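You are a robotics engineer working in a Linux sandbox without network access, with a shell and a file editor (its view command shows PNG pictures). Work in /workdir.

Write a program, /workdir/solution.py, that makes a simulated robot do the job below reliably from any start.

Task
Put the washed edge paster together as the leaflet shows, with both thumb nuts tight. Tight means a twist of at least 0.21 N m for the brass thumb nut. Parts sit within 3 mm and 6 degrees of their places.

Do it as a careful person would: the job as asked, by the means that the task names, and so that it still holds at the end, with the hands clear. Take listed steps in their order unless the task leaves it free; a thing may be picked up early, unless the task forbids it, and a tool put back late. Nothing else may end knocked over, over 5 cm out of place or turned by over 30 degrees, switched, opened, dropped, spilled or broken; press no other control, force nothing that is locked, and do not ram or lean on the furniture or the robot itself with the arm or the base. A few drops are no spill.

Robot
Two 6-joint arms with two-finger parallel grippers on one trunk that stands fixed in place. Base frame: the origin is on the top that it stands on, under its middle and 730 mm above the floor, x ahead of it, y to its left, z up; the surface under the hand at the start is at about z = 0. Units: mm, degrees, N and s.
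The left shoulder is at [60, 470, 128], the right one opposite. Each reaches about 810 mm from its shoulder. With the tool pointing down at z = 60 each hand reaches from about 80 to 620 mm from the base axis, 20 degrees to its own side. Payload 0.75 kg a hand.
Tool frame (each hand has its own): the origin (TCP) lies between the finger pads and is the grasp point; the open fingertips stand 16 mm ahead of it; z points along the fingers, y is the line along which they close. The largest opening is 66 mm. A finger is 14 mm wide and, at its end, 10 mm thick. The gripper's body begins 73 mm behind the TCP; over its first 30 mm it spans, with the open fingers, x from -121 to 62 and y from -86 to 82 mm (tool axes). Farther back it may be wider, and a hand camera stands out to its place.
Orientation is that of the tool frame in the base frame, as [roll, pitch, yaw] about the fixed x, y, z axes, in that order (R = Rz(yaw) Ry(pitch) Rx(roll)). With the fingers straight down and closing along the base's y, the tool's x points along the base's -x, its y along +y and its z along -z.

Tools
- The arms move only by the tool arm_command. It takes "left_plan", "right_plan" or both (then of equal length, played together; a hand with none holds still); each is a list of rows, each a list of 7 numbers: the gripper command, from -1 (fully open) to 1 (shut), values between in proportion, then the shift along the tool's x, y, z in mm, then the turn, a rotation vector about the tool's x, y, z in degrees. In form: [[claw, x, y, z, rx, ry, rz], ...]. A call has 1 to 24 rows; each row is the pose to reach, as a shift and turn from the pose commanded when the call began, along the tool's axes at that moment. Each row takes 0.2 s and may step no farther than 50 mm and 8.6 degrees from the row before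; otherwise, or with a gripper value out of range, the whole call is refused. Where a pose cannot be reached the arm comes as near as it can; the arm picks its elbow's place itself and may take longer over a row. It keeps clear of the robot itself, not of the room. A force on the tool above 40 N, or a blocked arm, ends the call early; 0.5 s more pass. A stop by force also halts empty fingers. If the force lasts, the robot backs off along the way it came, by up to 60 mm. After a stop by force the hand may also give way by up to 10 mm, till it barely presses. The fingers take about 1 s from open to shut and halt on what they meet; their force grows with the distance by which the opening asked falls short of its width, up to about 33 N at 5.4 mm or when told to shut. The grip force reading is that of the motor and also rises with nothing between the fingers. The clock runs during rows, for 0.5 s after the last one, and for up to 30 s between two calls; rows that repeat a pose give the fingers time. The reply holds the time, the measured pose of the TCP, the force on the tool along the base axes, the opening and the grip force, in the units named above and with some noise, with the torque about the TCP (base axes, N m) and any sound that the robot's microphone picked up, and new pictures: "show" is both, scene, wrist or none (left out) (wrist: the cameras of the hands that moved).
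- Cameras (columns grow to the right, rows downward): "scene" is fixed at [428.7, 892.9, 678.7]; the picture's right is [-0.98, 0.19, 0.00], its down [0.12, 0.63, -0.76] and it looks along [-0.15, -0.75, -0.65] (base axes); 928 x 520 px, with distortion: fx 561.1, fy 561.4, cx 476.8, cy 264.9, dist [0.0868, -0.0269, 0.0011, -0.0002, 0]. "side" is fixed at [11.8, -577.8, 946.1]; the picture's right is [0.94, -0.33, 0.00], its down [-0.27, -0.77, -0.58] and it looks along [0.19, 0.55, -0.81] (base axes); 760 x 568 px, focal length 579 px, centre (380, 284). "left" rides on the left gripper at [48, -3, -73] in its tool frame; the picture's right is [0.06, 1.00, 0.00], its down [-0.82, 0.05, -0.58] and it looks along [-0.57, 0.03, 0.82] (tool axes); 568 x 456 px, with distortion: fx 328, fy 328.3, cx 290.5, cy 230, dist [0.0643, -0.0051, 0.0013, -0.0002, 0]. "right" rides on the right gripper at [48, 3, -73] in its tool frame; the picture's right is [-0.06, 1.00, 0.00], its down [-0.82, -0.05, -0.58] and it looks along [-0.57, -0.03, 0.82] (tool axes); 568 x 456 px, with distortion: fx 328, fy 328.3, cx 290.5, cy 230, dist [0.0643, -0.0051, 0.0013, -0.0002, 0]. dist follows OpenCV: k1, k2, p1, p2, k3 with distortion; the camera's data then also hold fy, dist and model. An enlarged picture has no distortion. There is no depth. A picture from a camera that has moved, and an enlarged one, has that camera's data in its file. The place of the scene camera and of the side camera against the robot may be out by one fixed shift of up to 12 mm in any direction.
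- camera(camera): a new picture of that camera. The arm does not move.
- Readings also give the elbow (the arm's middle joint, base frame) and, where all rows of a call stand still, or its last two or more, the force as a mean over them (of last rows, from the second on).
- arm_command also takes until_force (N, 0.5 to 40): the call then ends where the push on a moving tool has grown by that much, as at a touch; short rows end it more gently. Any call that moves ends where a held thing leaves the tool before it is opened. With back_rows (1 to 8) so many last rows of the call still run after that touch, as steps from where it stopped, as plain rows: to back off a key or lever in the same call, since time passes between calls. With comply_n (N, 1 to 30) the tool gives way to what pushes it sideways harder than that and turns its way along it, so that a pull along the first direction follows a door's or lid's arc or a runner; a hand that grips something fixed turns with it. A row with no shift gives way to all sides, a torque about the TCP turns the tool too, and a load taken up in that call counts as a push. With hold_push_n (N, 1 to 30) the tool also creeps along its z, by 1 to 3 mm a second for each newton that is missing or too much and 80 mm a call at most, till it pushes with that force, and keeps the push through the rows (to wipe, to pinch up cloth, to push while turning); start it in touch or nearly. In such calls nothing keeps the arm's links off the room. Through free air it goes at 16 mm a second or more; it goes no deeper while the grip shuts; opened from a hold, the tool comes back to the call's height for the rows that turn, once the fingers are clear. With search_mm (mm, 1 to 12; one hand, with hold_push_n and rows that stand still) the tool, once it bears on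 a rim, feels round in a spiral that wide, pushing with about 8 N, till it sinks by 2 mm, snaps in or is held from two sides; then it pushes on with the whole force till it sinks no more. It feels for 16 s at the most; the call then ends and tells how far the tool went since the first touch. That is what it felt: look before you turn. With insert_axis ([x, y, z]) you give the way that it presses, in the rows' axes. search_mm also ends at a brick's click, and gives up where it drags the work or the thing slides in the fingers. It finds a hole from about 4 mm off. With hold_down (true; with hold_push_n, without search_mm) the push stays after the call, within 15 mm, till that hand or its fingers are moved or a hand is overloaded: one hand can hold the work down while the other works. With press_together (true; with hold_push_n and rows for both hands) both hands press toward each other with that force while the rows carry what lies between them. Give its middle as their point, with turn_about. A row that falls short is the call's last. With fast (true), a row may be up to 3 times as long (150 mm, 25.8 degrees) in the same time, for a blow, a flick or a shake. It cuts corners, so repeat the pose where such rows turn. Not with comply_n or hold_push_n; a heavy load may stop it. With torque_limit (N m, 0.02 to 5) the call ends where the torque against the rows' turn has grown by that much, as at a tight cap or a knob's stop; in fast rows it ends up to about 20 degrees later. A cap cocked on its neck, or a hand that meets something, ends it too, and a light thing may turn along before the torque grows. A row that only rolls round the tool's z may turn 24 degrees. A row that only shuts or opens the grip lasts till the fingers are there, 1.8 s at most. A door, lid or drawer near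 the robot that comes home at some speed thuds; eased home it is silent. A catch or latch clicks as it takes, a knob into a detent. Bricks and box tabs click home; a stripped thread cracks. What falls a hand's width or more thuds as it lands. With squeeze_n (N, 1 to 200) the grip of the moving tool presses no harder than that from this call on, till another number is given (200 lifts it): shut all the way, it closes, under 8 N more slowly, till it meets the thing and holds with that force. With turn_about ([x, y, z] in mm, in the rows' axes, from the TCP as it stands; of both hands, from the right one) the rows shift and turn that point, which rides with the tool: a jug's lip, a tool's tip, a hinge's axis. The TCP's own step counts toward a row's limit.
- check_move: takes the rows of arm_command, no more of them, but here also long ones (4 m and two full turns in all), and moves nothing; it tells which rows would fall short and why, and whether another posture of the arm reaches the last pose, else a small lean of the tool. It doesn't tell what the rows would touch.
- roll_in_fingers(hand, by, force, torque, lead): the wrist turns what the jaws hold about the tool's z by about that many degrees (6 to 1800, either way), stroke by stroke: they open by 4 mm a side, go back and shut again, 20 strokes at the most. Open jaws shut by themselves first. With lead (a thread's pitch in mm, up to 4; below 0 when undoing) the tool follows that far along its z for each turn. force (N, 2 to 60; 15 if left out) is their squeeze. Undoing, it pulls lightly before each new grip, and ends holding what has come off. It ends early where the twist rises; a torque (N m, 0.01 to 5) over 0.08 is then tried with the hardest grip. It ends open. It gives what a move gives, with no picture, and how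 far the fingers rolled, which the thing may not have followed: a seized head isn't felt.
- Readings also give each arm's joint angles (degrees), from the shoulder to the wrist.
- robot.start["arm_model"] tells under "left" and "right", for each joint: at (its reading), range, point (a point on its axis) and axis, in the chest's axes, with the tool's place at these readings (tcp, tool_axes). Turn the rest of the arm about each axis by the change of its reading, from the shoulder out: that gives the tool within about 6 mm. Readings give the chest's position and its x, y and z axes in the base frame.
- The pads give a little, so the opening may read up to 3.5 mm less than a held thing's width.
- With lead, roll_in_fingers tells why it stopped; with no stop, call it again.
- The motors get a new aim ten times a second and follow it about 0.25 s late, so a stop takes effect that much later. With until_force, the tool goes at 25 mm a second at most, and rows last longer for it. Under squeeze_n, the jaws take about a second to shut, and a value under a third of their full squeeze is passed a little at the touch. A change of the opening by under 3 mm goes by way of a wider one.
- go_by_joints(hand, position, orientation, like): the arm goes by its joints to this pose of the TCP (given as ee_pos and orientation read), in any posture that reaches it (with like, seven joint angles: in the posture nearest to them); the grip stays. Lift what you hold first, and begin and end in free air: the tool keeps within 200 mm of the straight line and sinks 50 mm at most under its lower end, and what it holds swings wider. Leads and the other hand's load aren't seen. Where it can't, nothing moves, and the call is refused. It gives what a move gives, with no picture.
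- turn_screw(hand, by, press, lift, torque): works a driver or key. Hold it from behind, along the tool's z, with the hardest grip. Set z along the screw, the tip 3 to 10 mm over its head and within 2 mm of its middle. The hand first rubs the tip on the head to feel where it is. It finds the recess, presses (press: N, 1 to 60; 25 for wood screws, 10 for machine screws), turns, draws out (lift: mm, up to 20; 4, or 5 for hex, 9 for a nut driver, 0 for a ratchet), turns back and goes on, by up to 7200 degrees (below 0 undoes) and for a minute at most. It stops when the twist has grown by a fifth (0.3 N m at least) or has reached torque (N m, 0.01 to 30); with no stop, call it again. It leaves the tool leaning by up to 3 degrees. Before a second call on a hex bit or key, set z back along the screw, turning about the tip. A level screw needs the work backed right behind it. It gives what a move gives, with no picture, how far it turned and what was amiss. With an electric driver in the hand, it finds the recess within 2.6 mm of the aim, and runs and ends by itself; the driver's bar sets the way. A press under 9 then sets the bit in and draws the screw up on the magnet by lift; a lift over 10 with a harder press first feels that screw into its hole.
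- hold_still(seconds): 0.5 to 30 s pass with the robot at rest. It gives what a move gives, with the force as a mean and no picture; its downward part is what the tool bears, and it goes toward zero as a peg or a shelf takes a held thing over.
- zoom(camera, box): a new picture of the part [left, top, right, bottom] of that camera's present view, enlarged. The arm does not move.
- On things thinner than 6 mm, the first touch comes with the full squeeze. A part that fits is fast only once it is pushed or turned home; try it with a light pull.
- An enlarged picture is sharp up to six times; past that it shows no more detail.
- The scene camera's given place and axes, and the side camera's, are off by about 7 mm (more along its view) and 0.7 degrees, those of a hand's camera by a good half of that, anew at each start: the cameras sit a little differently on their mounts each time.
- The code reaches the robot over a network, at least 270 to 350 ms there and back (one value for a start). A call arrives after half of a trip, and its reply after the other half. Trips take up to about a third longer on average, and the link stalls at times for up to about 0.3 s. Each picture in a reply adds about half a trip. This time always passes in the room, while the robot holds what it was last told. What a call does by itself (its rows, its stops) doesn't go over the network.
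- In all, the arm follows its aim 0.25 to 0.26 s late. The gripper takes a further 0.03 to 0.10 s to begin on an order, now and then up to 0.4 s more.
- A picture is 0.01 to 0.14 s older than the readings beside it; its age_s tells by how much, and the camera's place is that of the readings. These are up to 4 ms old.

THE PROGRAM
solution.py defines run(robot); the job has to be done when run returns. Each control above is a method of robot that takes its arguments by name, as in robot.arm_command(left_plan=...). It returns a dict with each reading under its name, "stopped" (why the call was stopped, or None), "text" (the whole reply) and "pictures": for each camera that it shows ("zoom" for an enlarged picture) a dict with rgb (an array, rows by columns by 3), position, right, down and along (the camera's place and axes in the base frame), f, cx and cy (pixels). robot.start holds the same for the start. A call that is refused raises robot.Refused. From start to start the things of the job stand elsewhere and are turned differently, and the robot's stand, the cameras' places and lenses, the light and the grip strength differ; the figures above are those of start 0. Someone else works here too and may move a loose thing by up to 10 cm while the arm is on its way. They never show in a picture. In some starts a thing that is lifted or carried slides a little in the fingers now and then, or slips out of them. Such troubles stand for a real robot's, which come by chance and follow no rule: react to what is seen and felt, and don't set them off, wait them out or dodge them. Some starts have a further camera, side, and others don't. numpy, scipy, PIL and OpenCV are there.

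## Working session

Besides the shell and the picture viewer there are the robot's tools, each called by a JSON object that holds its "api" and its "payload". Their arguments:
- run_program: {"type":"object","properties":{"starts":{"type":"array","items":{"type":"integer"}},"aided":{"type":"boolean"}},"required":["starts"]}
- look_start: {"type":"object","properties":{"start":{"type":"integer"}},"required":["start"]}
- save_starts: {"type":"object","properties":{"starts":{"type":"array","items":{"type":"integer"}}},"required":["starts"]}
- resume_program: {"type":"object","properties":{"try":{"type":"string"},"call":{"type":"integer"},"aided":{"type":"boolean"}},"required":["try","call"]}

Start 0 reads:
t: 0.0
left_ee_pos: [316.2, 157.0, 269.2]
left_orientation: [179.4, -0.6, 179.9]
left_wrist_force: [0.0, 0.5, 0.3]
left_wrist_torque: [0.03, -0.01, 0.0]
left_opening: 66.0
left_grasp_force: 0.1
left_joint angles: [50.7, 10.5, 0.0, 68.7, 0.1, 101.7, 50.5]
left_elbow: [132.3, 385.8, 413.3]
right_ee_pos: [278.5, -73.5, 268.2]
right_orientation: [-179.2, -0.5, -179.8]
right_wrist_force: [0.5, 0.0, -0.2]
right_wrist_torque: [-0.03, -0.01, -0.03]
right_opening: 66.0
right_grasp_force: 0.1
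right_joint angles: [61.1, 22.1, 0.0, 51.5, 0.1, 107.3, 60.9]
right_elbow: [140.1, -326.5, 383.6]
chest position: [0.1, -0.2, 128.0]
chest axes: [[1.0, 0.0004, 0.0], [-0.0004, 1.0, 0.0], [0.0, 0.0, 1.0]]
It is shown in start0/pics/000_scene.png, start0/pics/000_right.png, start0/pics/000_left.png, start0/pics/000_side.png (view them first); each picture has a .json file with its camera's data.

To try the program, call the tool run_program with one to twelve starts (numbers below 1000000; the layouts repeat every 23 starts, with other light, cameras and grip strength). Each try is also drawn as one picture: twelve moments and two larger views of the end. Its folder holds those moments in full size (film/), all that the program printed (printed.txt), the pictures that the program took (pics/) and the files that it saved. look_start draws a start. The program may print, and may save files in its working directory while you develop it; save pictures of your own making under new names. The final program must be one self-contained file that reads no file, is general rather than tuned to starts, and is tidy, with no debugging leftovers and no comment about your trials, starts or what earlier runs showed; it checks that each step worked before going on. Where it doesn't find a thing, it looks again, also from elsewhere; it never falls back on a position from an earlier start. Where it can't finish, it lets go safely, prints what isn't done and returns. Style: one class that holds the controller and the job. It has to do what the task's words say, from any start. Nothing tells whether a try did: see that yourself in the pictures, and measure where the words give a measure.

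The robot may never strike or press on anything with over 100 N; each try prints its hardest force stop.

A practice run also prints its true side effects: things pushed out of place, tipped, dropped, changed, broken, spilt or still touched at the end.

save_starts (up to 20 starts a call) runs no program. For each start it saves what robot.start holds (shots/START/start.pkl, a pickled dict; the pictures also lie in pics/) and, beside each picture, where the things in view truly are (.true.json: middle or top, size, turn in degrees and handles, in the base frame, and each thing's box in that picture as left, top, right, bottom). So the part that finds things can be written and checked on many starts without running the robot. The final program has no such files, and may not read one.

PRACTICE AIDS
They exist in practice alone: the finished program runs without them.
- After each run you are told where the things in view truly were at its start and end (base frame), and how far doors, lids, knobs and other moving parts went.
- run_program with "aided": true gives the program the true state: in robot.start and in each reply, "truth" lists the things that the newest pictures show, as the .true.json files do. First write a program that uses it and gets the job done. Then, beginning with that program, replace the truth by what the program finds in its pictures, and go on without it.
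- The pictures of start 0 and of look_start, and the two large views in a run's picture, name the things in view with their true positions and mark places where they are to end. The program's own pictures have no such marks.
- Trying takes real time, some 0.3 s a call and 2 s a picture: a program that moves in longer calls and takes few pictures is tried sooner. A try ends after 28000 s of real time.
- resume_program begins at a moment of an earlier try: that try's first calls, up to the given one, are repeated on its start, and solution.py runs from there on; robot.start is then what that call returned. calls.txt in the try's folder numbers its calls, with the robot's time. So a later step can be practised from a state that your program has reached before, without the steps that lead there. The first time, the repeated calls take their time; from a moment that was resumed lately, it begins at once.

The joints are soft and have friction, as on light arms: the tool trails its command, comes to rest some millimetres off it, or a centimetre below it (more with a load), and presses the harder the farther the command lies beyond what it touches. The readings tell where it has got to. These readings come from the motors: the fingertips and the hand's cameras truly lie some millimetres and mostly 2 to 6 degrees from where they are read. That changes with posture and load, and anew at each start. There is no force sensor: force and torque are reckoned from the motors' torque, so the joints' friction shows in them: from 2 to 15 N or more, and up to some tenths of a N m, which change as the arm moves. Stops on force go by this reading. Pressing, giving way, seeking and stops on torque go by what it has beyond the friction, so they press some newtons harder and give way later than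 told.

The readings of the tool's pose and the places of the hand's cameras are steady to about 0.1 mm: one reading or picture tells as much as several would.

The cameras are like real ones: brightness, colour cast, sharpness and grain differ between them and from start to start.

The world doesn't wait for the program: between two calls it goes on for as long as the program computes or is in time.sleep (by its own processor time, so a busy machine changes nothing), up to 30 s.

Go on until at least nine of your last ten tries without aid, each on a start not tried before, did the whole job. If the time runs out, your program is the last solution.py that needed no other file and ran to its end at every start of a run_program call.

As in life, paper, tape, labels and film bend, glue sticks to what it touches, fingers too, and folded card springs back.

```bash
cd /workdir; ls -laR . | head -50; nproc; free -g; python3 -c "import cv2, scipy, numpy; print(cv2.__version__, scipy.__version__, numpy.__version__)"; pip list 2>/dev/null
```

```text
.:
total 16
drwxr-xr-x  4 agent agent 4096 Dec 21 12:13 .
drwxr-xr-x 22 root  root  4096 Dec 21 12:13 ..
drwxr-xr-x  2 agent agent 4096 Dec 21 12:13 pics
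drwxr-xr-x  3 agent agent 4096 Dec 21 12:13 start0

./pics:
total 8
drwxr-xr-x 2 agent agent 4096 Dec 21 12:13 .
drwxr-xr-x 4 agent agent 4096 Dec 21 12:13 ..

./start0:
total 12
drwxr-xr-x 3 agent agent 4096 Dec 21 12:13 .
drwxr-xr-x 4 agent agent 4096 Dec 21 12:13 ..
drwxr-xr-x 2 agent agent 4096 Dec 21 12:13 pics

./start0/pics:
total 1780
drwxr-xr-x 2 agent agent   4096 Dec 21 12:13 .
drwxr-xr-x 3 agent agent   4096 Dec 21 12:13 ..
-rw-r--r-- 1 agent agent    274 Jan  1  1970 000_left.json
-rw-r--r-- 1 agent agent 319644 Jan  1  1970 000_left.png
-rw-r--r-- 1 agent agent    275 Jan  1  1970 000_right.json
-rw-r--r-- 1 agent agent 340123 Jan  1  1970 000_right.png
-rw-r--r-- 1 agent agent    272 Jan  1  1970 000_scene.json
-rw-r--r-- 1 agent agent 572362 Jan  1  1970 000_scene.png
-rw-r--r-- 1 agent agent    195 Jan  1  1970 000_side.json
-rw-r--r-- 1 agent agent 556421 Jan  1  1970 000_side.png
2
               total        used        free      shared  buff/cache   available
Mem:               3           0           3           0           0           3
Swap:              0           0           0
4.12.0 1.16.1 2.3.5
```

View /workdir/start0/pics/000_scene.png

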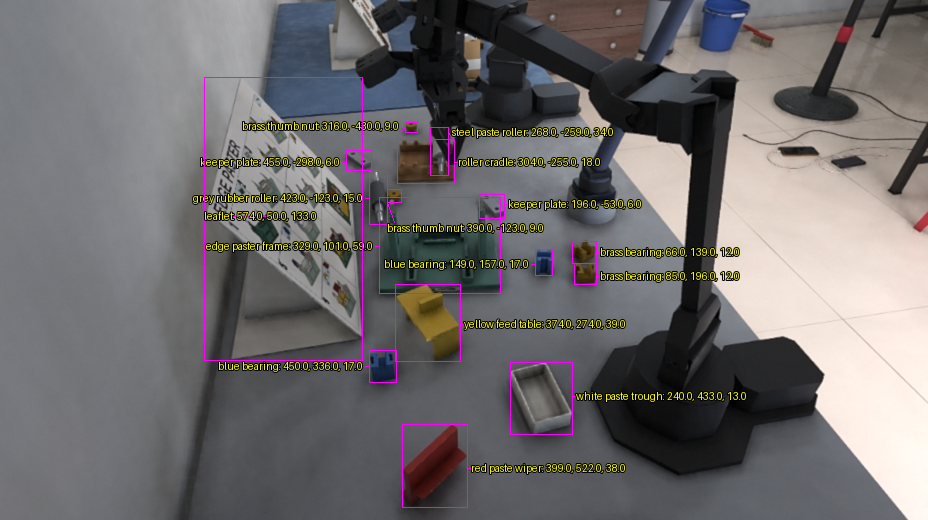

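View /workdir/start0/pics/000_right.png

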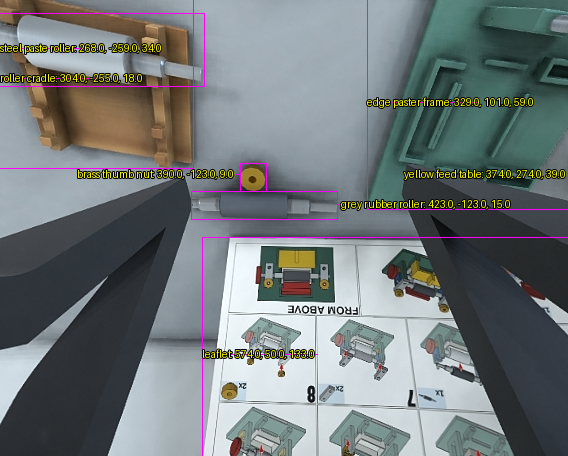

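View /workdir/start0/pics/000_left.png

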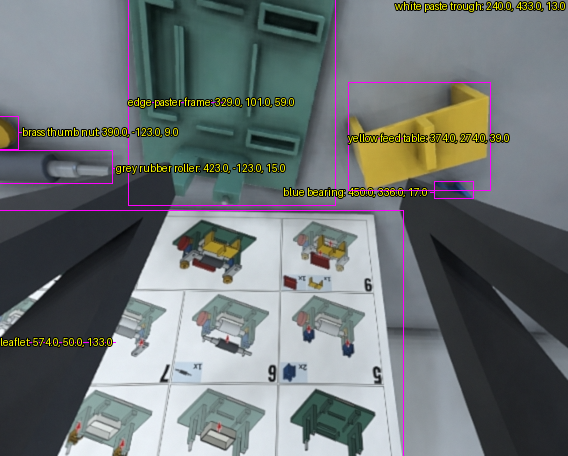

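View /workdir/start0/pics/000_side.png

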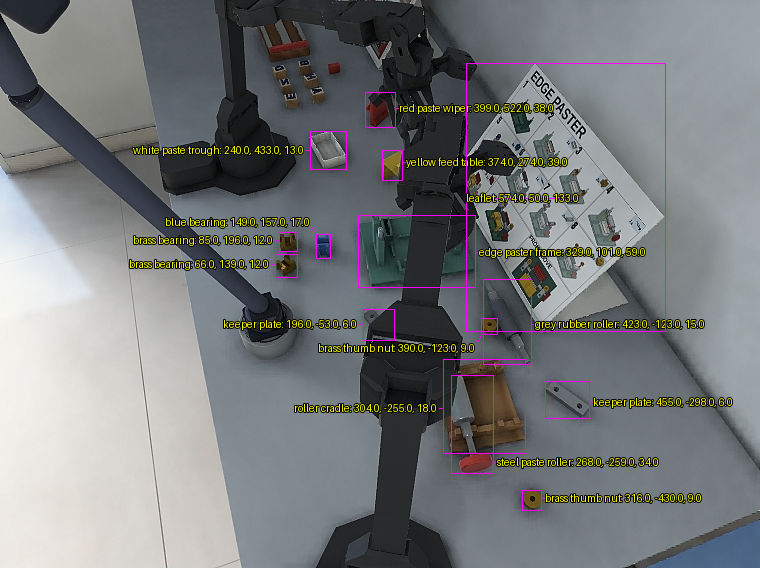

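{"api": "save_starts", "payload": {"starts": [0,1,2,3,4,5,6,7,8,9,10,11]}}

```text
shots/0: start.pkl, pics/000_scene.true.json, pics/000_right.true.json, pics/000_left.true.json, pics/000_side.true.json
shots/1: start.pkl, pics/000_scene.true.json, pics/000_right.true.json, pics/000_left.true.json, pics/000_side.true.json
shots/2: start.pkl, pics/000_scene.true.json, pics/000_right.true.json, pics/000_left.true.json, pics/000_side.true.json
shots/3: start.pkl, pics/000_scene.true.json, pics/000_right.true.json, pics/000_left.true.json, pics/000_side.true.json
shots/4: start.pkl, pics/000_scene.true.json, pics/000_right.true.json, pics/000_left.true.json, pics/000_side.true.json
shots/5: start.pkl, pics/000_scene.true.json, pics/000_right.true.json, pics/000_left.true.json, pics/000_side.true.json
shots/6: start.pkl, pics/000_scene.true.json, pics/000_right.true.json, pics/000_left.true.json, pics/000_side.true.json
shots/7: start.pkl, pics/000_scene.true.json, pics/000_right.true.json, pics/000_left.true.json, pics/000_side.true.json
shots/8: start.pkl, pics/000_scene.true.json, pics/000_right.true.json, pics/000_left.true.json, pics/000_side.true.json
shots/9: start.pkl, pics/000_scene.true.json, pics/000_right.true.json, pics/000_left.true.json, pics/000_side.true.json
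shots/10: start.pkl, pics/000_scene.true.json, pics/000_right.true.json, pics/000_left.true.json, pics/000_side.true.json
shots/11: start.pkl, pics/000_scene.true.json, pics/000_right.true.json, pics/000_left.true.json, pics/000_side.true.json
```

```bash
cd /workdir; cat start0/pics/*.json; python3 --version; python3 -m pip list 2>/dev/null; which gcc g++ cc; python3 -c "import matplotlib"; python3 -c "import torch"; python3 -c "import sklearn"; python3 -c "import numba"; df -h .
```

```text
{"position": [270.0, 153.9, 342.5], "right": [-0.0576, 0.9983, 0.0097], "down": [0.8212, 0.0419, 0.5692], "along": [0.5677, 0.0407, -0.8222], "f": 328.0, "cx": 290.5, "cy": 230.0, "fy": 328.3, "dist": [0.0643, -0.0051, 0.0013, -0.0002, 0], "model": "radial", "age_s": 0.024}{"position": [232.1, -69.5, 342.4], "right": [0.0559, 0.9983, -0.0157], "down": [0.8207, -0.037, 0.5703], "along": [0.5687, -0.0447, -0.8213], "f": 328.0, "cx": 290.5, "cy": 230.0, "fy": 328.3, "dist": [0.0643, -0.0051, 0.0013, -0.0002, 0], "model": "radial", "age_s": 0.041}{"position": [428.7, 892.9, 678.7], "right": [-0.9814, 0.1919, 0.0], "down": [0.124, 0.6342, -0.7632], "along": [-0.1464, -0.749, -0.6462], "f": 561.1, "cx": 476.8, "cy": 264.9, "fy": 561.4, "dist": [0.0868, -0.0269, 0.0011, -0.0002, 0], "model": "radial", "age_s": 0.037}{"position": [11.8, -577.8, 946.1], "right": [0.9429, -0.3329, 0.0], "down": [-0.2709, -0.7671, -0.5815], "along": [0.1936, 0.5484, -0.8135], "f": 579.2, "cx": 380.0, "cy": 284.0, "age_s": 0.016}Python 3.13.15
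Filesystem      Size  Used Avail Use% Mounted on
/dev/vda        252G  1.4G   80G   2% /which: no gcc in (/usr/local/sbin:/usr/local/bin:/usr/sbin:/usr/bin:/sbin:/bin)
which: no g++ in (/usr/local/sbin:/usr/local/bin:/usr/sbin:/usr/bin:/sbin:/bin)
which: no cc in (/usr/local/sbin:/usr/local/bin:/usr/sbin:/usr/bin:/sbin:/bin)
Traceback (most recent call last):
  File "<string>", line 1, in <module>
    import matplotlib
ModuleNotFoundError: No module named 'matplotlib'
Traceback (most recent call last):
  File "<string>", line 1, in <module>
    import torch
ModuleNotFoundError: No module named 'torch'
Traceback (most recent call last):
  File "<string>", line 1, in <module>
    import sklearn
ModuleNotFoundError: No module named 'sklearn'
Traceback (most recent call last):
  File "<string>", line 1, in <module>
    import numba
ModuleNotFoundError: No module named 'numba'
```

{"api": "save_starts", "payload": {"starts": [12,13,14,15,16,17,18,19,20,21,22]}}

```text
shots/12: start.pkl, pics/000_scene.true.json, pics/000_right.true.json, pics/000_left.true.json, pics/000_side.true.json
shots/13: start.pkl, pics/000_scene.true.json, pics/000_right.true.json, pics/000_left.true.json, pics/000_side.true.json
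shots/14: start.pkl, pics/000_scene.true.json, pics/000_right.true.json, pics/000_left.true.json, pics/000_side.true.json
shots/15: start.pkl, pics/000_scene.true.json, pics/000_right.true.json, pics/000_left.true.json, pics/000_side.true.json
shots/16: start.pkl, pics/000_scene.true.json, pics/000_right.true.json, pics/000_left.true.json, pics/000_side.true.json
shots/17: start.pkl, pics/000_scene.true.json, pics/000_right.true.json, pics/000_left.true.json, pics/000_side.true.json
shots/18: start.pkl, pics/000_scene.true.json, pics/000_right.true.json, pics/000_left.true.json, pics/000_side.true.json
shots/19: start.pkl, pics/000_scene.true.json, pics/000_right.true.json, pics/000_left.true.json, pics/000_side.true.json
shots/20: start.pkl, pics/000_scene.true.json, pics/000_right.true.json, pics/000_left.true.json, pics/000_side.true.json
shots/21: start.pkl, pics/000_scene.true.json, pics/000_right.true.json, pics/000_left.true.json, pics/000_side.true.json
shots/22: start.pkl, pics/000_scene.true.json, pics/000_right.true.json, pics/000_left.true.json, pics/000_side.true.json
```

```bash
cd /workdir; ls -R shots/0; cat shots/0/pics/000_scene.true.json; echo; python3 -c "
import pickle
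d=pickle.load(open('shots/0/start.pkl','rb'))
for k,v in d.items():
    if k=='pictures':
        for c,p in v.items(): print(c,{a:(b if a!='rgb' else b.shape) for a,b in p.items()})
    else: print(k,repr(v))
"
```

```text
shots/0:
pics
start.pkl

shots/0/pics:
000_left.json
000_left.png
000_left.true.json
000_right.json
000_right.png
000_right.true.json
000_scene.json
000_scene.png
000_scene.true.json
000_side.json
000_side.png
000_side.true.json
{"time_s": 0.0, "things": [{"name": "edge paster frame", "centre": [329.0, 101.0, 59.0], "size": [210.0, 160.0, 119.0], "yaw": 171.0, "tilt": 0, "foot_top_z": [0.0, 119.0], "box": [379, 197, 500, 293]}, {"name": "white paste trough", "centre": [240.0, 433.0, 13.0], "size": [92.0, 55.0, 26.0], "yaw": 95.0, "tilt": 0, "foot_top_z": [0.0, 26.0], "box": [510, 362, 572, 434]}, {"name": "brass bearing", "centre": [66.0, 139.0, 12.0], "size": [26.0, 32.0, 24.0], "yaw": -67.0, "tilt": 0, "foot_top_z": [0.0, 24.0], "box": [572, 241, 596, 263]}, {"name": "blue bearing", "centre": [450.0, 336.0, 17.0], "size": [26.0, 32.0, 34.0], "yaw": 89.0, "tilt": 0, "foot_top_z": [0.0, 34.0], "box": [369, 350, 396, 382]}, {"name": "keeper plate", "centre": [196.0, -53.0, 6.0], "size": [22.0, 72.0, 12.0], "yaw": 14.0, "tilt": 0, "foot_top_z": [0.0, 12.0], "box": [479, 194, 504, 218]}, {"name": "brass bearing", "centre": [85.0, 196.0, 12.0], "size": [26.0, 32.0, 24.0], "yaw": 81.0, "tilt": 0, "foot_top_z": [0.0, 24.0], "box": [574, 263, 596, 284]}, {"name": "blue bearing", "centre": [149.0, 157.0, 17.0], "size": [26.0, 32.0, 34.0], "yaw": 165.0, "tilt": 0, "foot_top_z": [0.0, 34.0], "box": [535, 249, 552, 275]}, {"name": "keeper plate", "centre": [455.0, -298.0, 6.0], "size": [22.0, 72.0, 12.0], "yaw": 29.0, "tilt": 0, "foot_top_z": [0.0, 12.0], "box":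 [346, 150, 371, 170]}, {"name": "steel paste roller", "centre": [268.0, -259.0, 34.0], "size": [208.0, 52.0, 52.0], "yaw": -99.0, "tilt": 7, "foot_top_z": [5.0, 63.0], "box": [430, 127, 448, 175]}, {"name": "grey rubber roller", "centre": [423.0, -123.0, 15.0], "size": [188.0, 30.0, 30.0], "yaw": 89.0, "tilt": 9, "foot_top_z": [-2.0, 32.0], "box": [369, 171, 387, 224]}, {"name": "red paste wiper", "centre": [399.0, 522.0, 38.0], "size": [80.0, 35.0, 75.0], "yaw": -144.0, "tilt": 0, "foot_top_z": [0.0, 75.0], "box": [402, 424, 467, 507]}, {"name": "yellow feed table", "centre": [374.0, 274.0, 39.0], "size": [106.0, 54.0, 78.0], "yaw": -71.0, "tilt": 0, "foot_top_z": [0.0, 78.0], "box": [395, 284, 460, 361]}, {"name": "brass thumb nut", "centre": [316.0, -430.0, 9.0], "size": [28.0, 28.0, 17.0], "yaw": 77.0, "tilt": 0, "foot_top_z": [0.0, 17.0], "box": [405, 122, 417, 132]}, {"name": "brass thumb nut", "centre": [390.0, -123.0, 9.0], "size": [28.0, 28.0, 17.0], "yaw": -177.0, "tilt": 0, "foot_top_z": [0.0, 17.0], "box": [387, 189, 401, 202]}, {"name": "roller cradle", "centre": [304.0, -255.0, 18.0], "size": [150.0, 124.0, 36.0], "yaw": -99.0, "tilt": 0, "foot_top_z": [0.0, 36.0], "box": [397, 139, 454, 183]}, {"name": "leaflet", "centre": [574.0, 50.0, 133.0], "size": [420.0, 193.0, 265.0], "yaw": -90.0, "tilt": 0, "foot_top_z": [0.0, 265.0], "box": [204, 77, 362, 360]}]}
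stopped None
text 't: 0.0\nleft_ee_pos: [316.2, 157.0, 269.2]\nleft_orientation: [179.4, -0.6, 179.9]\nleft_wrist_force: [0.0, 0.5, 0.3]\nleft_wrist_torque: [0.03, -0.01, 0.0]\nleft_opening: 66.0\nleft_grasp_force: 0.1\nleft_joint angles: [50.7, 10.5, 0.0, 68.7, 0.1, 101.7, 50.5]\nleft_elbow: [132.3, 385.8, 413.3]\nright_ee_pos: [278.5, -73.5, 268.2]\nright_orientation: [-179.2, -0.5, -179.8]\nright_wrist_force: [0.5, 0.0, -0.2]\nright_wrist_torque: [-0.03, -0.01, -0.03]\nright_opening: 66.0\nright_grasp_force: 0.1\nright_joint angles: [61.1, 22.1, 0.0, 51.5, 0.1, 107.3, 60.9]\nright_elbow: [140.1, -326.5, 383.6]\nchest position: [0.1, -0.2, 128.0]\nchest axes: [[1.0, 0.0004, 0.0], [-0.0004, 1.0, 0.0], [0.0, 0.0, 1.0]]'
t 0.0
left_ee_pos [316.2, 157.0, 269.2]
left_orientation [179.4, -0.6, 179.9]
left_wrist_force [0.0, 0.5, 0.3]
left_wrist_torque [0.03, -0.01, 0.0]
left_opening 66.0
left_grasp_force 0.1
left_joint angles [50.7, 10.5, 0.0, 68.7, 0.1, 101.7, 50.5]
left_elbow [132.3, 385.8, 413.3]
right_ee_pos [278.5, -73.5, 268.2]
right_orientation [-179.2, -0.5, -179.8]
right_wrist_force [0.5, 0.0, -0.2]
right_wrist_torque [-0.03, -0.01, -0.03]
right_opening 66.0
right_grasp_force 0.1
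right_joint angles [61.1, 22.1, 0.0, 51.5, 0.1, 107.3, 60.9]
right_elbow [140.1, -326.5, 383.6]
chest position [0.1, -0.2, 128.0]
chest axes [[1.0, 0.0004, 0.0], [-0.0004, 1.0, 0.0], [0.0, 0.0, 1.0]]
scene {'position': array([428.7, 892.9, 678.7]), 'right': array([-0.9814,  0.1919,  0.    ]), 'down': array([ 0.124 ,  0.6342, -0.7632]), 'along': array([-0.1464, -0.749 , -0.6462]), 'f': 561.1, 'cx': 476.8, 'cy': 264.9, 'fy': 561.4, 'dist': array([ 0.0868, -0.0269,  0.0011, -0.0002,  0.    ]), 'model': 'radial', 'age_s': 0.037, 'rgb': (520, 928, 3)}
right {'position': array([232.1, -69.5, 342.4]), 'right': array([ 0.0559,  0.9983, -0.0157]), 'down': array([ 0.8207, -0.037 ,  0.5703]), 'along': array([ 0.5687, -0.0447, -0.8213]), 'f': 328.0, 'cx': 290.5, 'cy': 230.0, 'fy': 328.3, 'dist': array([ 0.0643, -0.0051,  0.0013, -0.0002,  0.    ]), 'model': 'radial', 'age_s': 0.041, 'rgb': (456, 568, 3)}
left {'position': array([270. , 153.9, 342.5]), 'right': array([-0.0576,  0.9983,  0.0097]), 'down': array([0.8212, 0.0419, 0.5692]), 'along': array([ 0.5677,  0.0407, -0.8222]), 'f': 328.0, 'cx': 290.5, 'cy': 230.0, 'fy': 328.3, 'dist': array([ 0.0643, -0.0051,  0.0013, -0.0002,  0.    ]), 'model': 'radial', 'age_s': 0.024, 'rgb': (456, 568, 3)}
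side {'position': array([  11.8, -577.8,  946.1]), 'right': array([ 0.9429, -0.3329,  0.    ]), 'down': array([-0.2709, -0.7671, -0.5815]), 'along': array([ 0.1936,  0.5484, -0.8135]), 'f': 579.2, 'cx': 380.0, 'cy': 284.0, 'age_s': 0.016, 'rgb': (568, 760, 3)}
arm_model {'left': {'at': [50.68, 10.46, 0.0, 68.68, 0.06, 101.74, 50.49], 'range': [[-175.0, 175.0], [-104.0, 70.0], [0.0, 0.0], [2.0, 178.0], [-175.0, 175.0], [-105.0, 126.0], [-175.0, 175.0]], 'point': [[60.0, 470.0, -48.0], [60.0, 470.0, 0.0], [60.0, 470.0, 0.0], [131.6, 382.6, 284.2], [256.1, 230.6, 321.9], [318.3, 154.7, 340.8], [317.2, 155.8, 236.1]], 'axis': [[0.0, 0.0, -1.0], [0.7736, 0.6337, 0.0], [0.0, 0.0, 0.0], [0.7736, 0.6337, 0.0], [-0.6223, 0.7597, -0.1885], [0.7737, 0.6335, -0.0011], [0.0105, -0.0112, 0.9999]], 'slides': [False, False, False, False, False, False, False], 'tcp': [316.3, 156.9, 141.1], 'tool_axes': [[-0.9999, 0.0026, 0.0098], [0.0027, 0.9999, 0.0111], [-0.0097, 0.0112, -0.9999]]}, 'right': {'at': [61.1, 22.12, 0.0, 51.55, 0.1, 107.28, 60.88], 'range': [[-175.0, 175.0], [-104.0, 70.0], [0.0, 0.0], [2.0, 178.0], [-175.0, 175.0], [-105.0, 126.0], [-175.0, 175.0]], 'point': [[60.0, -470.0, -48.0], [60.0, -470.0, 0.0], [60.0, -470.0, 0.0], [141.3, -322.8, 255.5], [234.0, -154.8, 311.8], [280.4, -70.8, 339.9], [279.4, -72.2, 235.2]], 'axis': [[0.0, 0.0, 1.0], [-0.8755, 0.4833, 0.0], [0.0, 0.0, 0.0], [-0.8755, 0.4833, 0.0], [0.4638, 0.8401, 0.2812], [-0.8757, 0.4829, 0.0016], [-0.0094, -0.0137, -0.9999]], 'slides': [False, False, False, False, False, False, False], 'tcp': [278.6, -73.5, 140.2], 'tool_axes': [[-1.0, -0.0035, 0.0086], [-0.0036, 0.9999, -0.0136], [-0.0086, -0.0136, -0.9999]]}}
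```

```bash
cd /workdir; cat > lay.py <<'E'
import json,glob,pickle
for s in range(23):
    th={}
    for f in sorted(glob.glob(f'shots/{s}/pics/*.true.json')):
        for t in json.load(open(f))['things']:
            th[(t['name'],tuple(t['centre']))]=t
    d=pickle.load(open(f'shots/{s}/start.pkl','rb'))
    print('---',s,list(d['pictures']),d['left_ee_pos'],d['right_ee_pos'],d['chest position'], d['arm_model']['left']['point'][1], d['pictures']['scene']['position'], d['pictures']['side']['position'] if 'side' in d['pictures'] else None)
    for k,t in sorted(th.items()):
        print('  ',t['name'],[int(x) for x in t['centre']],[int(x) for x in t['size']],t['yaw'],t['tilt'],{a:b for a,b in t.items() if a not in('name','centre','size','yaw','tilt','box','foot_top_z')} or '')
E
python3 lay.py > lay.txt; head -150 lay.txt
```

```text
--- 0 ['scene', 'right', 'left', 'side'] [316.2, 157.0, 269.2] [278.5, -73.5, 268.2] [0.1, -0.2, 128.0] [60.0, 470.0, 0.0] [428.7 892.9 678.7] [  11.8 -577.8  946.1]
   blue bearing [149, 157, 17] [26, 32, 34] 165.0 0 
   blue bearing [450, 336, 17] [26, 32, 34] 89.0 0 
   brass bearing [66, 139, 12] [26, 32, 24] -67.0 0 
   brass bearing [85, 196, 12] [26, 32, 24] 81.0 0 
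   brass thumb nut [316, -430, 9] [28, 28, 17] 77.0 0 
   brass thumb nut [390, -123, 9] [28, 28, 17] -177.0 0 
   edge paster frame [329, 101, 59] [210, 160, 119] 171.0 0 
   grey rubber roller [423, -123, 15] [188, 30, 30] 89.0 9 
   keeper plate [196, -53, 6] [22, 72, 12] 14.0 0 
   keeper plate [455, -298, 6] [22, 72, 12] 29.0 0 
   leaflet [574, 50, 133] [420, 193, 265] -90.0 0 
   red paste wiper [399, 522, 38] [80, 35, 75] -144.0 0 
   roller cradle [304, -255, 18] [150, 124, 36] -99.0 0 
   steel paste roller [268, -259, 34] [208, 52, 52] -99.0 7 
   white paste trough [240, 433, 13] [92, 55, 26] 95.0 0 
   yellow feed table [374, 274, 39] [106, 54, 78] -71.0 0 
--- 1 ['scene', 'right', 'left', 'side'] [307.3, 174.3, 268.9] [279.6, -72.4, 268.5] [-0.1, -0.0, 128.1] [60.0, 470.0, 0.0] [-277.9 1127.4 1314.4] [ -24.9   71.5 1068.9]
   blue bearing [167, 364, 17] [26, 32, 34] -93.0 0 
   blue bearing [404, 167, 17] [26, 32, 34] 2.0 0 
   brass bearing [377, 366, 12] [26, 32, 24] 37.0 0 
   brass bearing [477, 65, 12] [26, 32, 24] -82.0 0 
   brass thumb nut [218, -108, 9] [28, 28, 17] -156.0 0 
   brass thumb nut [305, -253, 9] [28, 28, 17] -25.0 0 
   edge paster frame [258, 18, 59] [210, 160, 119] -174.0 0 
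   grey rubber roller [188, -175, 15] [188, 30, 30] 178.0 0 
   keeper plate [200, -279, 6] [22, 72, 12] -2.0 0 
   keeper plate [425, -7, 6] [22, 72, 12] 124.0 0 
   leaflet [624, 6, 133] [420, 193, 265] -90.0 0 
   red paste wiper [196, 202, 38] [80, 35, 75] -109.0 0 
   roller cradle [428, -236, 18] [150, 124, 36] -84.0 0 
   steel paste roller [394, -250, 34] [208, 52, 52] -84.0 7 
   white paste trough [294, 238, 13] [92, 55, 26] 25.0 0 
   yellow feed table [426, 255, 39] [106, 54, 78] 19.0 0 
--- 2 ['scene', 'right', 'left', 'side'] [319.8, 149.9, 268.7] [259.2, -125.6, 293.4] [0.1, 0.0, 127.8] [60.0, 470.0, 0.0] [ 291.3 -868.1  692. ] [  30.1   21.4 1179. ]
   blue bearing [113, 30, 17] [26, 32, 34] -51.0 0 
   blue bearing [408, 361, 17] [26, 32, 34] -89.0 0 
   brass bearing [216, 210, 12] [26, 32, 24] 4.0 0 
   brass bearing [229, 332, 12] [26, 32, 24] -159.0 0 
   brass thumb nut [274, -221, 9] [28, 28, 17] -38.0 0 
   brass thumb nut [376, -390, 9] [28, 28, 17] 141.0 0 
   edge paster frame [359, 34, 59] [210, 160, 119] 97.0 0 
   grey rubber roller [501, -339, 15] [188, 30, 30] 85.0 0 
   keeper plate [100, -246, 6] [22, 72, 12] -83.0 0 
   keeper plate [284, -131, 6] [22, 72, 12] -120.0 0 
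   leaflet [614, -8, 133] [420, 193, 265] -88.0 0 
   red paste wiper [195, 9, 38] [80, 35, 75] -50.0 0 
   roller cradle [395, -270, 18] [150, 124, 36] -90.0 0 
   steel paste roller [266, -375, 21] [208, 52, 52] -91.0 3 
   white paste trough [389, 228, 13] [92, 55, 26] 122.0 0 
   yellow feed table [513, 431, 39] [106, 54, 78] 4.0 0 
--- 3 ['scene', 'right', 'left', 'side'] [300.2, 470.2, 325.5] [240.7, -342.4, 372.0] [-0.0, 0.1, 127.9] [60.0, 470.0, 0.0] [-266.9  515.8  947.6] [-148.6 -418.  1508.2]
   blue bearing [78, 45, 17] [26, 32, 34] -41.0 0 
   blue bearing [229, 9, 17] [26, 32, 34] -44.0 0 
   brass bearing [242, 84, 12] [26, 32, 24] -27.0 0 
   brass bearing [288, 200, 12] [26, 32, 24] -165.0 0 
   brass thumb nut [204, -341, 9] [28, 28, 17] -1.0 0 
   brass thumb nut [208, -539, 9] [28, 28, 17] -155.0 0 
   edge paster frame [352, -127, 59] [210, 160, 119] -91.0 0 
   grey rubber roller [483, -434, 15] [188, 30, 30] -93.0 0 
   keeper plate [160, -260, 6] [22, 72, 12] 82.0 0 
   keeper plate [194, -436, 6] [22, 72, 12] -2.0 0 
   letter a block [323, 486, 14] [24, 30, 27] -90.0 0 
   letter e block [255, 486, 14] [24, 30, 27] -96.0 0 
   red paste wiper [445, 308, 38] [80, 35, 75] 25.0 0 
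   steel paste roller [296, -487, 21] [208, 52, 52] 100.0 78 
   white paste trough [153, -108, 13] [92, 55, 26] -71.0 0 
   yellow feed table [232, 335, 39] [106, 54, 78] -111.0 0 
--- 4 ['scene', 'right', 'left', 'side'] [396.4, 470.9, 263.5] [335.1, -250.0, 269.7] [-0.1, 0.2, 128.1] [60.0, 470.0, 0.0] [-233.5  531.1  962.4] [-319.7  190.3 1468.9]
   blue bearing [18, 142, 17] [26, 32, 34] -99.0 0 
   blue bearing [401, 169, 17] [26, 32, 34] 99.0 0 
   brass bearing [135, 358, 12] [26, 32, 24] 158.0 0 
   brass bearing [221, 255, 12] [26, 32, 24] 154.0 0 
   brass thumb nut [151, -283, 9] [28, 28, 17] -72.0 0 
   brass thumb nut [240, -508, 9] [28, 28, 17] 97.0 0 
   edge paster frame [229, -85, 59] [210, 160, 119] -10.0 0 
   grey rubber roller [390, -138, 15] [188, 30, 30] -94.0 0 
   keeper plate [76, -293, 6] [22, 72, 12] 12.0 0 
   keeper plate [179, -369, 6] [22, 72, 12] -115.0 0 
   letter a block [273, 536, 14] [24, 30, 27] -90.0 0 
   red paste wiper [373, 61, 38] [80, 35, 75] 157.0 0 
   roller cradle [364, -347, 18] [150, 124, 36] -87.0 0 
   steel paste roller [329, -359, 34] [208, 52, 52] -87.0 7 
   white paste trough [236, 163, 13] [92, 55, 26] -57.0 0 
   yellow feed table [346, 314, 39] [106, 54, 78] 22.0 0 
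--- 5 ['scene', 'right', 'left', 'side'] [299.7, 470.8, 311.1] [304.6, -287.5, 313.8] [0.1, 0.0, 127.9] [60.0, 470.0, 0.0] [-149.5  522.6 1065.5] [ -64.2 -257.5 1244.2]
   blue bearing [101, 340, 17] [26, 32, 34] 12.0 0 
   blue bearing [448, -33, 17] [26, 32, 34] 169.0 0 
   brass bearing [297, 89, 12] [26, 32, 24] -34.0 0 
   brass bearing [329, 153, 12] [26, 32, 24] 119.0 0 
   brass thumb nut [206, -427, 9] [28, 28, 17] -139.0 0 
   brass thumb nut [328, -248, 9] [28, 28, 17] -122.0 0 
   edge paster frame [311, -67, 59] [210, 160, 119] -90.0 0 
   grey rubber roller [526, -498, 15] [188, 30, 30] -149.0 146 
   keeper plate [218, -281, 6] [22, 72, 12] -168.0 0 
   keeper plate [492, -416, 6] [22, 72, 12] -128.0 0 
   letter a block [323, 486, 14] [24, 30, 27] -90.0 0 
   letter e block [255, 486, 14] [24, 30, 27] -96.0 0 
   red paste wiper [111, -142, 38] [80, 35, 75] 170.0 0 
   steel paste roller [335, -398, 34] [208, 52, 52] -99.0 7 
   white paste trough [152, 167, 13] [92, 55, 26] 21.0 0 
   yellow feed table [519, 247, 39] [106, 54, 78] 99.0 0 
--- 6 ['scene', 'right', 'left', 'side'] [320.5, 149.1, 267.9] [330.0, -123.9, 266.9] [-0.2, -0.0, 127.9] [60.0, 470.0, 0.0] [-324.1 -654.7 1201.3] [ -26.4  -47.1 1141.8]
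   blue bearing [162, 370, 17] [26, 32, 34] 110.0 0 
   blue bearing [177, 226, 17] [26, 32, 34] 125.0 0 
   brass bearing [248, 275, 12] [26, 32, 24] -68.0 0 
   brass bearing [440, 164, 12] [26, 32, 24] -172.0 0 
   brass thumb nut [134, -144, 9] [28, 28, 17] 133.0 0 
   brass thumb nut [237, -205, 9] [28, 28, 17] -24.0 0 
   edge paster frame [312, -50, 59] [210, 160, 119] -90.0 0 
   grey rubber roller [453, -103, 15] [188, 30, 30] -71.0 0 
   keeper plate [160, -268, 6] [22, 72, 12] 131.0 0 
   keeper plate [194, -424, 6] [22, 72, 12] -100.0 0 
   leaflet [624, -50, 133] [420, 193, 265] -90.0 0 
   red paste wiper [397, 257, 38] [80, 35, 75] -147.0 0 
   roller cradle [441, -331, 18] [150, 124, 36] -94.0 0 
   steel paste roller [405, -339, 34] [208, 52, 52] -94.0 7 
   white paste trough [160, 123, 13] [92, 55, 26] -143.0 0 
   yellow feed table [293, 426, 39] [106, 54, 78] -101.0 0 
--- 7 ['scene', 'right', 'left', 'side'] [296.6, 192.4, 268.3] [339.2, -97.8, 267.3] [0.1, -0.1, 128.1] [60.0, 470.0, 0.0] [  8.7 632.  962.1] [ 612.   -76.8 1518.5]
   blue bearing [236, 441, 17] [26, 32, 34] 174.0 0 
   blue bearing [460, 172, 17] [26, 32, 34] -15.0 0 
   brass bearing [106, 115, 12] [26, 32, 24] -137.0 0 
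   brass bearing [432, 106, 12] [26, 32, 24] -115.0 0 
   brass thumb nut [139, -272, 9] [28, 28, 17] -27.0 0 
   brass thumb nut [377, -154, 9] [28, 28, 17] -80.0 0 
   edge paster frame [273, 30, 59] [210, 160, 119] -84.0 0 
   grey rubber roller [188, -289, 15] [188, 30, 30] 51.0 0 
   keeper plate [98, -148, 6] [22, 72, 12] 147.0 0 
   keeper plate [453, -172, 6] [22, 72, 12] 122.0 0 
   leaflet [625, 33, 133] [420, 193, 265] -90.0 0 
   red paste wiper [289, 321, 38] [80, 35, 75] 142.0 0 
   roller cradle [420, -310, 18] [150, 124, 36] -90.0 0 
   steel paste roller [515, -338, 26] [208, 52, 52] -29.0 0 
   white paste trough [323, 211, 13] [92, 55, 26] -137.0 0 
   yellow feed table [468, 333, 39] [106, 54, 78] -123.0 0 
--- 8 ['scene', 'right', 'left', 'side'] [300.2, 470.3, 324.8] [300.2, -470.6, 320.7] [-0.2, -0.2, 128.1] [60.0, 470.0, 0.0] [-302.9  509.6  880. ] [-128.5 -186.  1172. ]
   blue bearing [148, 55, 17] [26, 32, 34] -172.0 0 
   blue bearing [532, 204, 17] [26, 32, 34] 25.0 0 
   brass bearing [275, 255, 12] [26, 32, 24] -107.0 0 
   brass bearing [395, 67, 12] [26, 32, 24] -46.0 0 
   brass thumb nut [256, -414, 9] [28, 28, 17] -157.0 0 
   brass thumb nut [387, -592, 9] [28, 28, 17] -22.0 0 
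   edge paster frame [312, -100, 59] [210, 160, 119] -90.0 0 
   grey rubber roller [412, -244, 15] [188, 30, 30] -180.0 0 
   keeper plate [452, -45, 6] [22, 72, 12] -49.0 0 
   keeper plate [466, -186, 6] [22, 72, 12] -110.0 0 
   letter a block [323, 486, 14] [24, 30, 27] -90.0 0 
   letter e block [255, 486, 14] [24, 30, 27] -96.0 0 
   red paste wiper [129, 339, 16] [80, 35, 75] 180.0 63 
```

```bash
cd /workdir; grep -e '---' lay.txt; for n in 'paster frame' 'leaflet' 'cradle' 'steel paste' 'grey rubber'; do grep "$n" lay.txt; done; cut -d'[' -f1 lay.txt | grep -v -e '---' | sort | uniq -c
```

```text
--- 0 ['scene', 'right', 'left', 'side'] [316.2, 157.0, 269.2] [278.5, -73.5, 268.2] [0.1, -0.2, 128.0] [60.0, 470.0, 0.0] [428.7 892.9 678.7] [  11.8 -577.8  946.1]
--- 1 ['scene', 'right', 'left', 'side'] [307.3, 174.3, 268.9] [279.6, -72.4, 268.5] [-0.1, -0.0, 128.1] [60.0, 470.0, 0.0] [-277.9 1127.4 1314.4] [ -24.9   71.5 1068.9]
--- 2 ['scene', 'right', 'left', 'side'] [319.8, 149.9, 268.7] [259.2, -125.6, 293.4] [0.1, 0.0, 127.8] [60.0, 470.0, 0.0] [ 291.3 -868.1  692. ] [  30.1   21.4 1179. ]
--- 3 ['scene', 'right', 'left', 'side'] [300.2, 470.2, 325.5] [240.7, -342.4, 372.0] [-0.0, 0.1, 127.9] [60.0, 470.0, 0.0] [-266.9  515.8  947.6] [-148.6 -418.  1508.2]
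--- 4 ['scene', 'right', 'left', 'side'] [396.4, 470.9, 263.5] [335.1, -250.0, 269.7] [-0.1, 0.2, 128.1] [60.0, 470.0, 0.0] [-233.5  531.1  962.4] [-319.7  190.3 1468.9]
--- 5 ['scene', 'right', 'left', 'side'] [299.7, 470.8, 311.1] [304.6, -287.5, 313.8] [0.1, 0.0, 127.9] [60.0, 470.0, 0.0] [-149.5  522.6 1065.5] [ -64.2 -257.5 1244.2]
--- 6 ['scene', 'right', 'left', 'side'] [320.5, 149.1, 267.9] [330.0, -123.9, 266.9] [-0.2, -0.0, 127.9] [60.0, 470.0, 0.0] [-324.1 -654.7 1201.3] [ -26.4  -47.1 1141.8]
--- 7 ['scene', 'right', 'left', 'side'] [296.6, 192.4, 268.3] [339.2, -97.8, 267.3] [0.1, -0.1, 128.1] [60.0, 470.0, 0.0] [  8.7 632.  962.1] [ 612.   -76.8 1518.5]
--- 8 ['scene', 'right', 'left', 'side'] [300.2, 470.3, 324.8] [300.2, -470.6, 320.7] [-0.2, -0.2, 128.1] [60.0, 470.0, 0.0] [-302.9  509.6  880. ] [-128.5 -186.  1172. ]
--- 9 ['scene', 'right', 'left', 'side'] [396.7, 471.2, 295.1] [299.7, -186.6, 300.4] [-0.1, 0.1, 127.9] [60.0, 470.0, 0.0] [ 22.7 484.8 999.3] [  13.2 -227.4 1145.1]
--- 10 ['scene', 'right', 'left', 'side'] [300.0, 470.8, 306.8] [328.7, -343.6, 311.9] [0.2, -0.0, 128.0] [60.0, 470.0, 0.0] [-173.5 -461.5  902.6] [ 320.8   84.6 1131.2]
--- 11 ['scene', 'right', 'left', 'side'] [302.6, 182.3, 269.6] [284.2, -53.3, 268.4] [-0.1, 0.1, 128.1] [60.0, 470.0, 0.0] [-322.2 -547.1  693.9] [-183.7 -264.6 1392.4]
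--- 12 ['scene', 'right', 'left', 'side'] [397.1, 469.8, 300.2] [341.3, -370.9, 305.6] [0.0, -0.0, 128.1] [60.0, 470.0, 0.0] [-120.   480.4  978.4] [ -17.1 -210.9 1095.3]
--- 13 ['scene', 'right', 'left', 'side'] [314.0, 161.6, 269.1] [326.0, -135.2, 269.0] [-0.0, -0.2, 128.1] [60.0, 470.0, 0.0] [-473.   816.   907.7] [ -87.5   62.6 1472.4]
--- 14 ['scene', 'right', 'left', 'side'] [316.0, 157.5, 268.7] [307.3, -174.1, 269.4] [-0.2, 0.1, 128.1] [60.0, 470.0, 0.0] [-462.2  810.4 1519.1] [  73.4  153.1 1121.4]
--- 15 ['scene', 'right', 'left', 'side'] [283.1, 53.1, 268.1] [330.4, -256.2, 269.6] [0.0, -0.0, 128.0] [60.0, 470.0, 0.0] [-120.   729.5 1289.9] [ 187.3 -100.3 1538.8]
--- 16 ['scene', 'right', 'left', 'side'] [284.5, 210.9, 320.9] [280.5, -66.7, 267.1] [0.0, -0.1, 127.9] [60.0, 470.0, 0.0] [-108.6  904.5 1079.7] [ 476.3  -12.9 1496.4]
--- 17 ['scene', 'right', 'left', 'side'] [300.6, 469.8, 324.6] [315.6, -274.3, 329.9] [-0.0, -0.1, 128.1] [60.0, 470.0, 0.0] [-518.4  751.  1106.8] [   7.5  308.3 1175.2]
--- 18 ['scene', 'right', 'left', 'side'] [327.1, 132.9, 268.3] [310.7, -166.2, 269.6] [-0.1, 0.1, 127.9] [60.0, 470.0, 0.0] [-365.2  500.6  775.8] [  12.4  155.6 1139.5]
--- 19 ['scene', 'right', 'left', 'side'] [396.4, 469.7, 264.6] [362.2, -326.1, 270.2] [-0.0, 0.1, 128.0] [60.0, 470.0, 0.0] [-232.6  423.2 1028.9] [  -4.3 -370.8 1191.4]
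--- 20 ['scene', 'right', 'left', 'side'] [309.6, 170.2, 268.9] [268.5, -105.9, 303.5] [0.1, -0.1, 128.1] [60.0, 470.0, 0.0] [ 319.   297.7 1511.4] [  37.  -113.8 1173.1]
--- 21 ['scene', 'right', 'left', 'side'] [304.1, 180.5, 269.2] [279.9, -68.9, 268.6] [0.0, 0.1, 128.0] [60.0, 470.0, 0.0] [ 330.2 -228.8 1557.6] [ -36.6  485.7 1016.9]
--- 22 ['scene', 'right', 'left', 'side'] [317.0, 155.7, 267.9] [332.4, -117.0, 267.5] [0.1, 0.0, 128.2] [60.0, 470.0, 0.0] [ -55.8 -727.7 1151. ] [  68.7  -41.8 1084.5]
   edge paster frame [329, 101, 59] [210, 160, 119] 171.0 0 
   edge paster frame [258, 18, 59] [210, 160, 119] -174.0 0 
   edge paster frame [359, 34, 59] [210, 160, 119] 97.0 0 
   edge paster frame [352, -127, 59] [210, 160, 119] -91.0 0 
   edge paster frame [229, -85, 59] [210, 160, 119] -10.0 0 
   edge paster frame [311, -67, 59] [210, 160, 119] -90.0 0 
   edge paster frame [312, -50, 59] [210, 160, 119] -90.0 0 
   edge paster frame [273, 30, 59] [210, 160, 119] -84.0 0 
   edge paster frame [312, -100, 59] [210, 160, 119] -90.0 0 
   edge paster frame [322, -98, 59] [210, 160, 119] -86.0 0 
   edge paster frame [267, -78, 59] [210, 160, 119] -85.0 0 
   edge paster frame [354, -1, 59] [210, 160, 119] -6.0 0 
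   edge paster frame [196, -177, 59] [210, 160, 119] 2.0 0 
   edge paster frame [323, -22, 59] [210, 160, 119] -102.0 0 
   edge paster frame [400, -23, 59] [210, 160, 119] 103.0 0 
   edge paster frame [337, -14, 59] [210, 160, 119] -111.0 0 
   edge paster frame [314, 30, 59] [210, 160, 119] -89.0 0 
   edge paster frame [186, -66, 59] [210, 160, 119] -22.0 0 
   edge paster frame [312, -108, 59] [210, 160, 119] 4.0 0 
   edge paster frame [293, -74, 59] [210, 160, 119] -3.0 0 
   edge paster frame [259, 20, 59] [210, 160, 119] -172.0 0 
   edge paster frame [224, 8, 59] [210, 160, 119] 106.0 0 
   edge paster frame [294, 24, 59] [210, 160, 119] -85.0 0 
   leaflet [574, 50, 133] [420, 193, 265] -90.0 0 
   leaflet [624, 6, 133] [420, 193, 265] -90.0 0 
   leaflet [614, -8, 133] [420, 193, 265] -88.0 0 
   leaflet [624, -50, 133] [420, 193, 265] -90.0 0 
   leaflet [625, 33, 133] [420, 193, 265] -90.0 0 
   leaflet [619, 2, 133] [420, 193, 265] -91.0 0 
   leaflet [605, 66, 133] [420, 193, 265] -90.0 0 
   leaflet [624, -50, 133] [420, 193, 265] -90.0 0 
   leaflet [610, 4, 133] [420, 193, 265] -89.0 0 
   leaflet [617, 48, 133] [420, 193, 265] -89.0 0 
   leaflet [623, -71, 133] [420, 193, 265] -90.0 0 
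   leaflet [620, -9, 133] [420, 193, 265] -91.0 0 
   leaflet [612, 3, 133] [420, 193, 265] -86.0 0 
   leaflet [616, -10, 133] [420, 193, 265] -89.0 0 
   roller cradle [304, -255, 18] [150, 124, 36] -99.0 0 
   roller cradle [428, -236, 18] [150, 124, 36] -84.0 0 
   roller cradle [395, -270, 18] [150, 124, 36] -90.0 0 
   roller cradle [364, -347, 18] [150, 124, 36] -87.0 0 
   roller cradle [441, -331, 18] [150, 124, 36] -94.0 0 
   roller cradle [420, -310, 18] [150, 124, 36] -90.0 0 
   roller cradle [379, -312, 18] [150, 124, 36] -97.0 0 
   roller cradle [398, -237, 18] [150, 124, 36] -90.0 0 
   roller cradle [399, -264, 18] [150, 124, 36] -92.0 0 
   roller cradle [435, -264, 18] [150, 124, 36] -101.0 0 
   roller cradle [349, -275, 18] [150, 124, 36] -81.0 0 
   roller cradle [395, -270, 18] [150, 124, 36] -90.0 0 
   roller cradle [352, -341, 18] [150, 124, 36] -103.0 0 
   roller cradle [374, -406, 18] [150, 124, 36] -99.0 0 
   roller cradle [389, -290, 18] [150, 124, 36] -89.0 0 
   roller cradle [377, -269, 18] [150, 124, 36] -91.0 0 
   roller cradle [419, -262, 18] [150, 124, 36] -74.0 0 
   steel paste roller [268, -259, 34] [208, 52, 52] -99.0 7 
   steel paste roller [394, -250, 34] [208, 52, 52] -84.0 7 
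   steel paste roller [266, -375, 21] [208, 52, 52] -91.0 3 
   steel paste roller [296, -487, 21] [208, 52, 52] 100.0 78 
   steel paste roller [329, -359, 34] [208, 52, 52] -87.0 7 
   steel paste roller [335, -398, 34] [208, 52, 52] -99.0 7 
   steel paste roller [405, -339, 34] [208, 52, 52] -94.0 7 
   steel paste roller [515, -338, 26] [208, 52, 52] -29.0 0 
   steel paste roller [131, -199, 21] [208, 52, 52] 71.0 3 
   steel paste roller [358, -410, 34] [208, 52, 52] -71.0 7 
   steel paste roller [343, -318, 34] [208, 52, 52] -97.0 7 
   steel paste roller [363, -247, 34] [208, 52, 52] -90.0 7 
   steel paste roller [373, -231, 34] [208, 52, 52] -93.0 7 
   steel paste roller [435, -286, 26] [208, 52, 52] -14.0 0 
   steel paste roller [399, -267, 34] [208, 52, 52] -101.0 7 
   steel paste roller [316, -290, 34] [208, 52, 52] -81.0 7 
   steel paste roller [299, -431, 21] [208, 52, 52] 163.0 3 
   steel paste roller [495, -394, 26] [208, 52, 52] -20.0 0 
   steel paste roller [316, -343, 34] [208, 52, 52] -103.0 7 
   steel paste roller [338, -411, 34] [208, 52, 52] -99.0 7 
   steel paste roller [286, -465, 21] [208, 52, 52] 55.0 24 
   steel paste roller [310, -483, 21] [208, 52, 52] 121.0 3 
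   steel paste roller [388, -281, 34] [208, 52, 52] -74.0 7 
   grey rubber roller [423, -123, 15] [188, 30, 30] 89.0 9 
   grey rubber roller [188, -175, 15] [188, 30, 30] 178.0 0 
   grey rubber roller [501, -339, 15] [188, 30, 30] 85.0 0 
   grey rubber roller [483, -434, 15] [188, 30, 30] -93.0 0 
   grey rubber roller [390, -138, 15] [188, 30, 30] -94.0 0 
   grey rubber roller [526, -498, 15] [188, 30, 30] -149.0 146 
   grey rubber roller [453, -103, 15] [188, 30, 30] -71.0 0 
   grey rubber roller [188, -289, 15] [188, 30, 30] 51.0 0 
   grey rubber roller [412, -244, 15] [188, 30, 30] -180.0 0 
   grey rubber roller [471, -160, 15] [188, 30, 30] -108.0 0 
   grey rubber roller [447, -188, 20] [188, 30, 30] 90.0 12 
   grey rubber roller [134, -238, 15] [188, 30, 30] 135.0 0 
   grey rubber roller [133, -332, 15] [188, 30, 30] -158.0 9 
   grey rubber roller [258, -421, 15] [188, 30, 30] 79.0 158 
   grey rubber roller [247, -291, 15] [188, 30, 30] 71.0 27 
   grey rubber roller [245, -264, 17] [188, 30, 30] -111.0 170 
   grey rubber roller [200, -213, 15] [188, 30, 30] -154.0 0 
   grey rubber roller [224, -396, 15] [188, 30, 30] 98.0 0 
   grey rubber roller [238, -287, 15] [188, 30, 30] 105.0 81 
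   grey rubber roller [459, -466, 15] [188, 30, 30] 54.0 0 
   grey rubber roller [465, -293, 21] [188, 30, 30] 2.0 9 
   grey rubber roller [450, -168, 17] [188, 30, 30] -78.0 30 
   grey rubber roller [204, -291, 15] [188, 30, 30] 122.0 0 
     46    blue bearing 
     46    brass bearing 
     46    brass thumb nut 
     23    edge paster frame 
     23    grey rubber roller 
     46    keeper plate 
     14    leaflet 
      8    letter a block 
      5    letter e block 
      1    letter h block 
      1    red lock key 
     23    red paste wiper 
     17    roller cradle 
     23    steel paste roller 
     23    white paste trough 
     23    yellow feed table 
```

```bash
cd /workdir; mkdir -p v; cat > mont.py <<'E'
import cv2,numpy as np,sys
def mont(ims,cols,w=None):
    H=max(i.shape[0] for i in ims);W=max(i.shape[1] for i in ims)
    rows=(len(ims)+cols-1)//cols
    o=np.zeros((rows*H,cols*W,3),np.uint8)
    for k,i in enumerate(ims):
        if i.ndim==2:i=cv2.cvtColor(i,cv2.COLOR_GRAY2BGR)
        o[(k//cols)*H:(k//cols)*H+i.shape[0],(k%cols)*W:(k%cols)*W+i.shape[1]]=i
    if w:o=cv2.resize(o,(w,int(o.shape[0]*w/o.shape[1])),interpolation=cv2.INTER_AREA)
    return o
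if __name__=='__main__':
    out=sys.argv[1];cols=int(sys.argv[2]);w=int(sys.argv[3])
    ims=[]
    for f in sys.argv[4:]:
        i=cv2.imread(f);cv2.putText(i,f.replace('/pics','').replace('.png','')[-22:],(4,18),0,0.6,(0,255,255),2);ims.append(i)
    cv2.imwrite(out,mont(ims,cols,w or None))
E
python3 mont.py v/a.jpg 3 1900 $(for s in 1 2 3 4 5 6 7 8 9 ; do echo shots/$s/pics/000_side.png; done)
python3 mont.py v/b.jpg 3 2000 $(for s in 1 2 3 4 5 6 7 8 9 10 11 12; do echo shots/$s/pics/000_scene.png; done)
```

```text
(no output)
```

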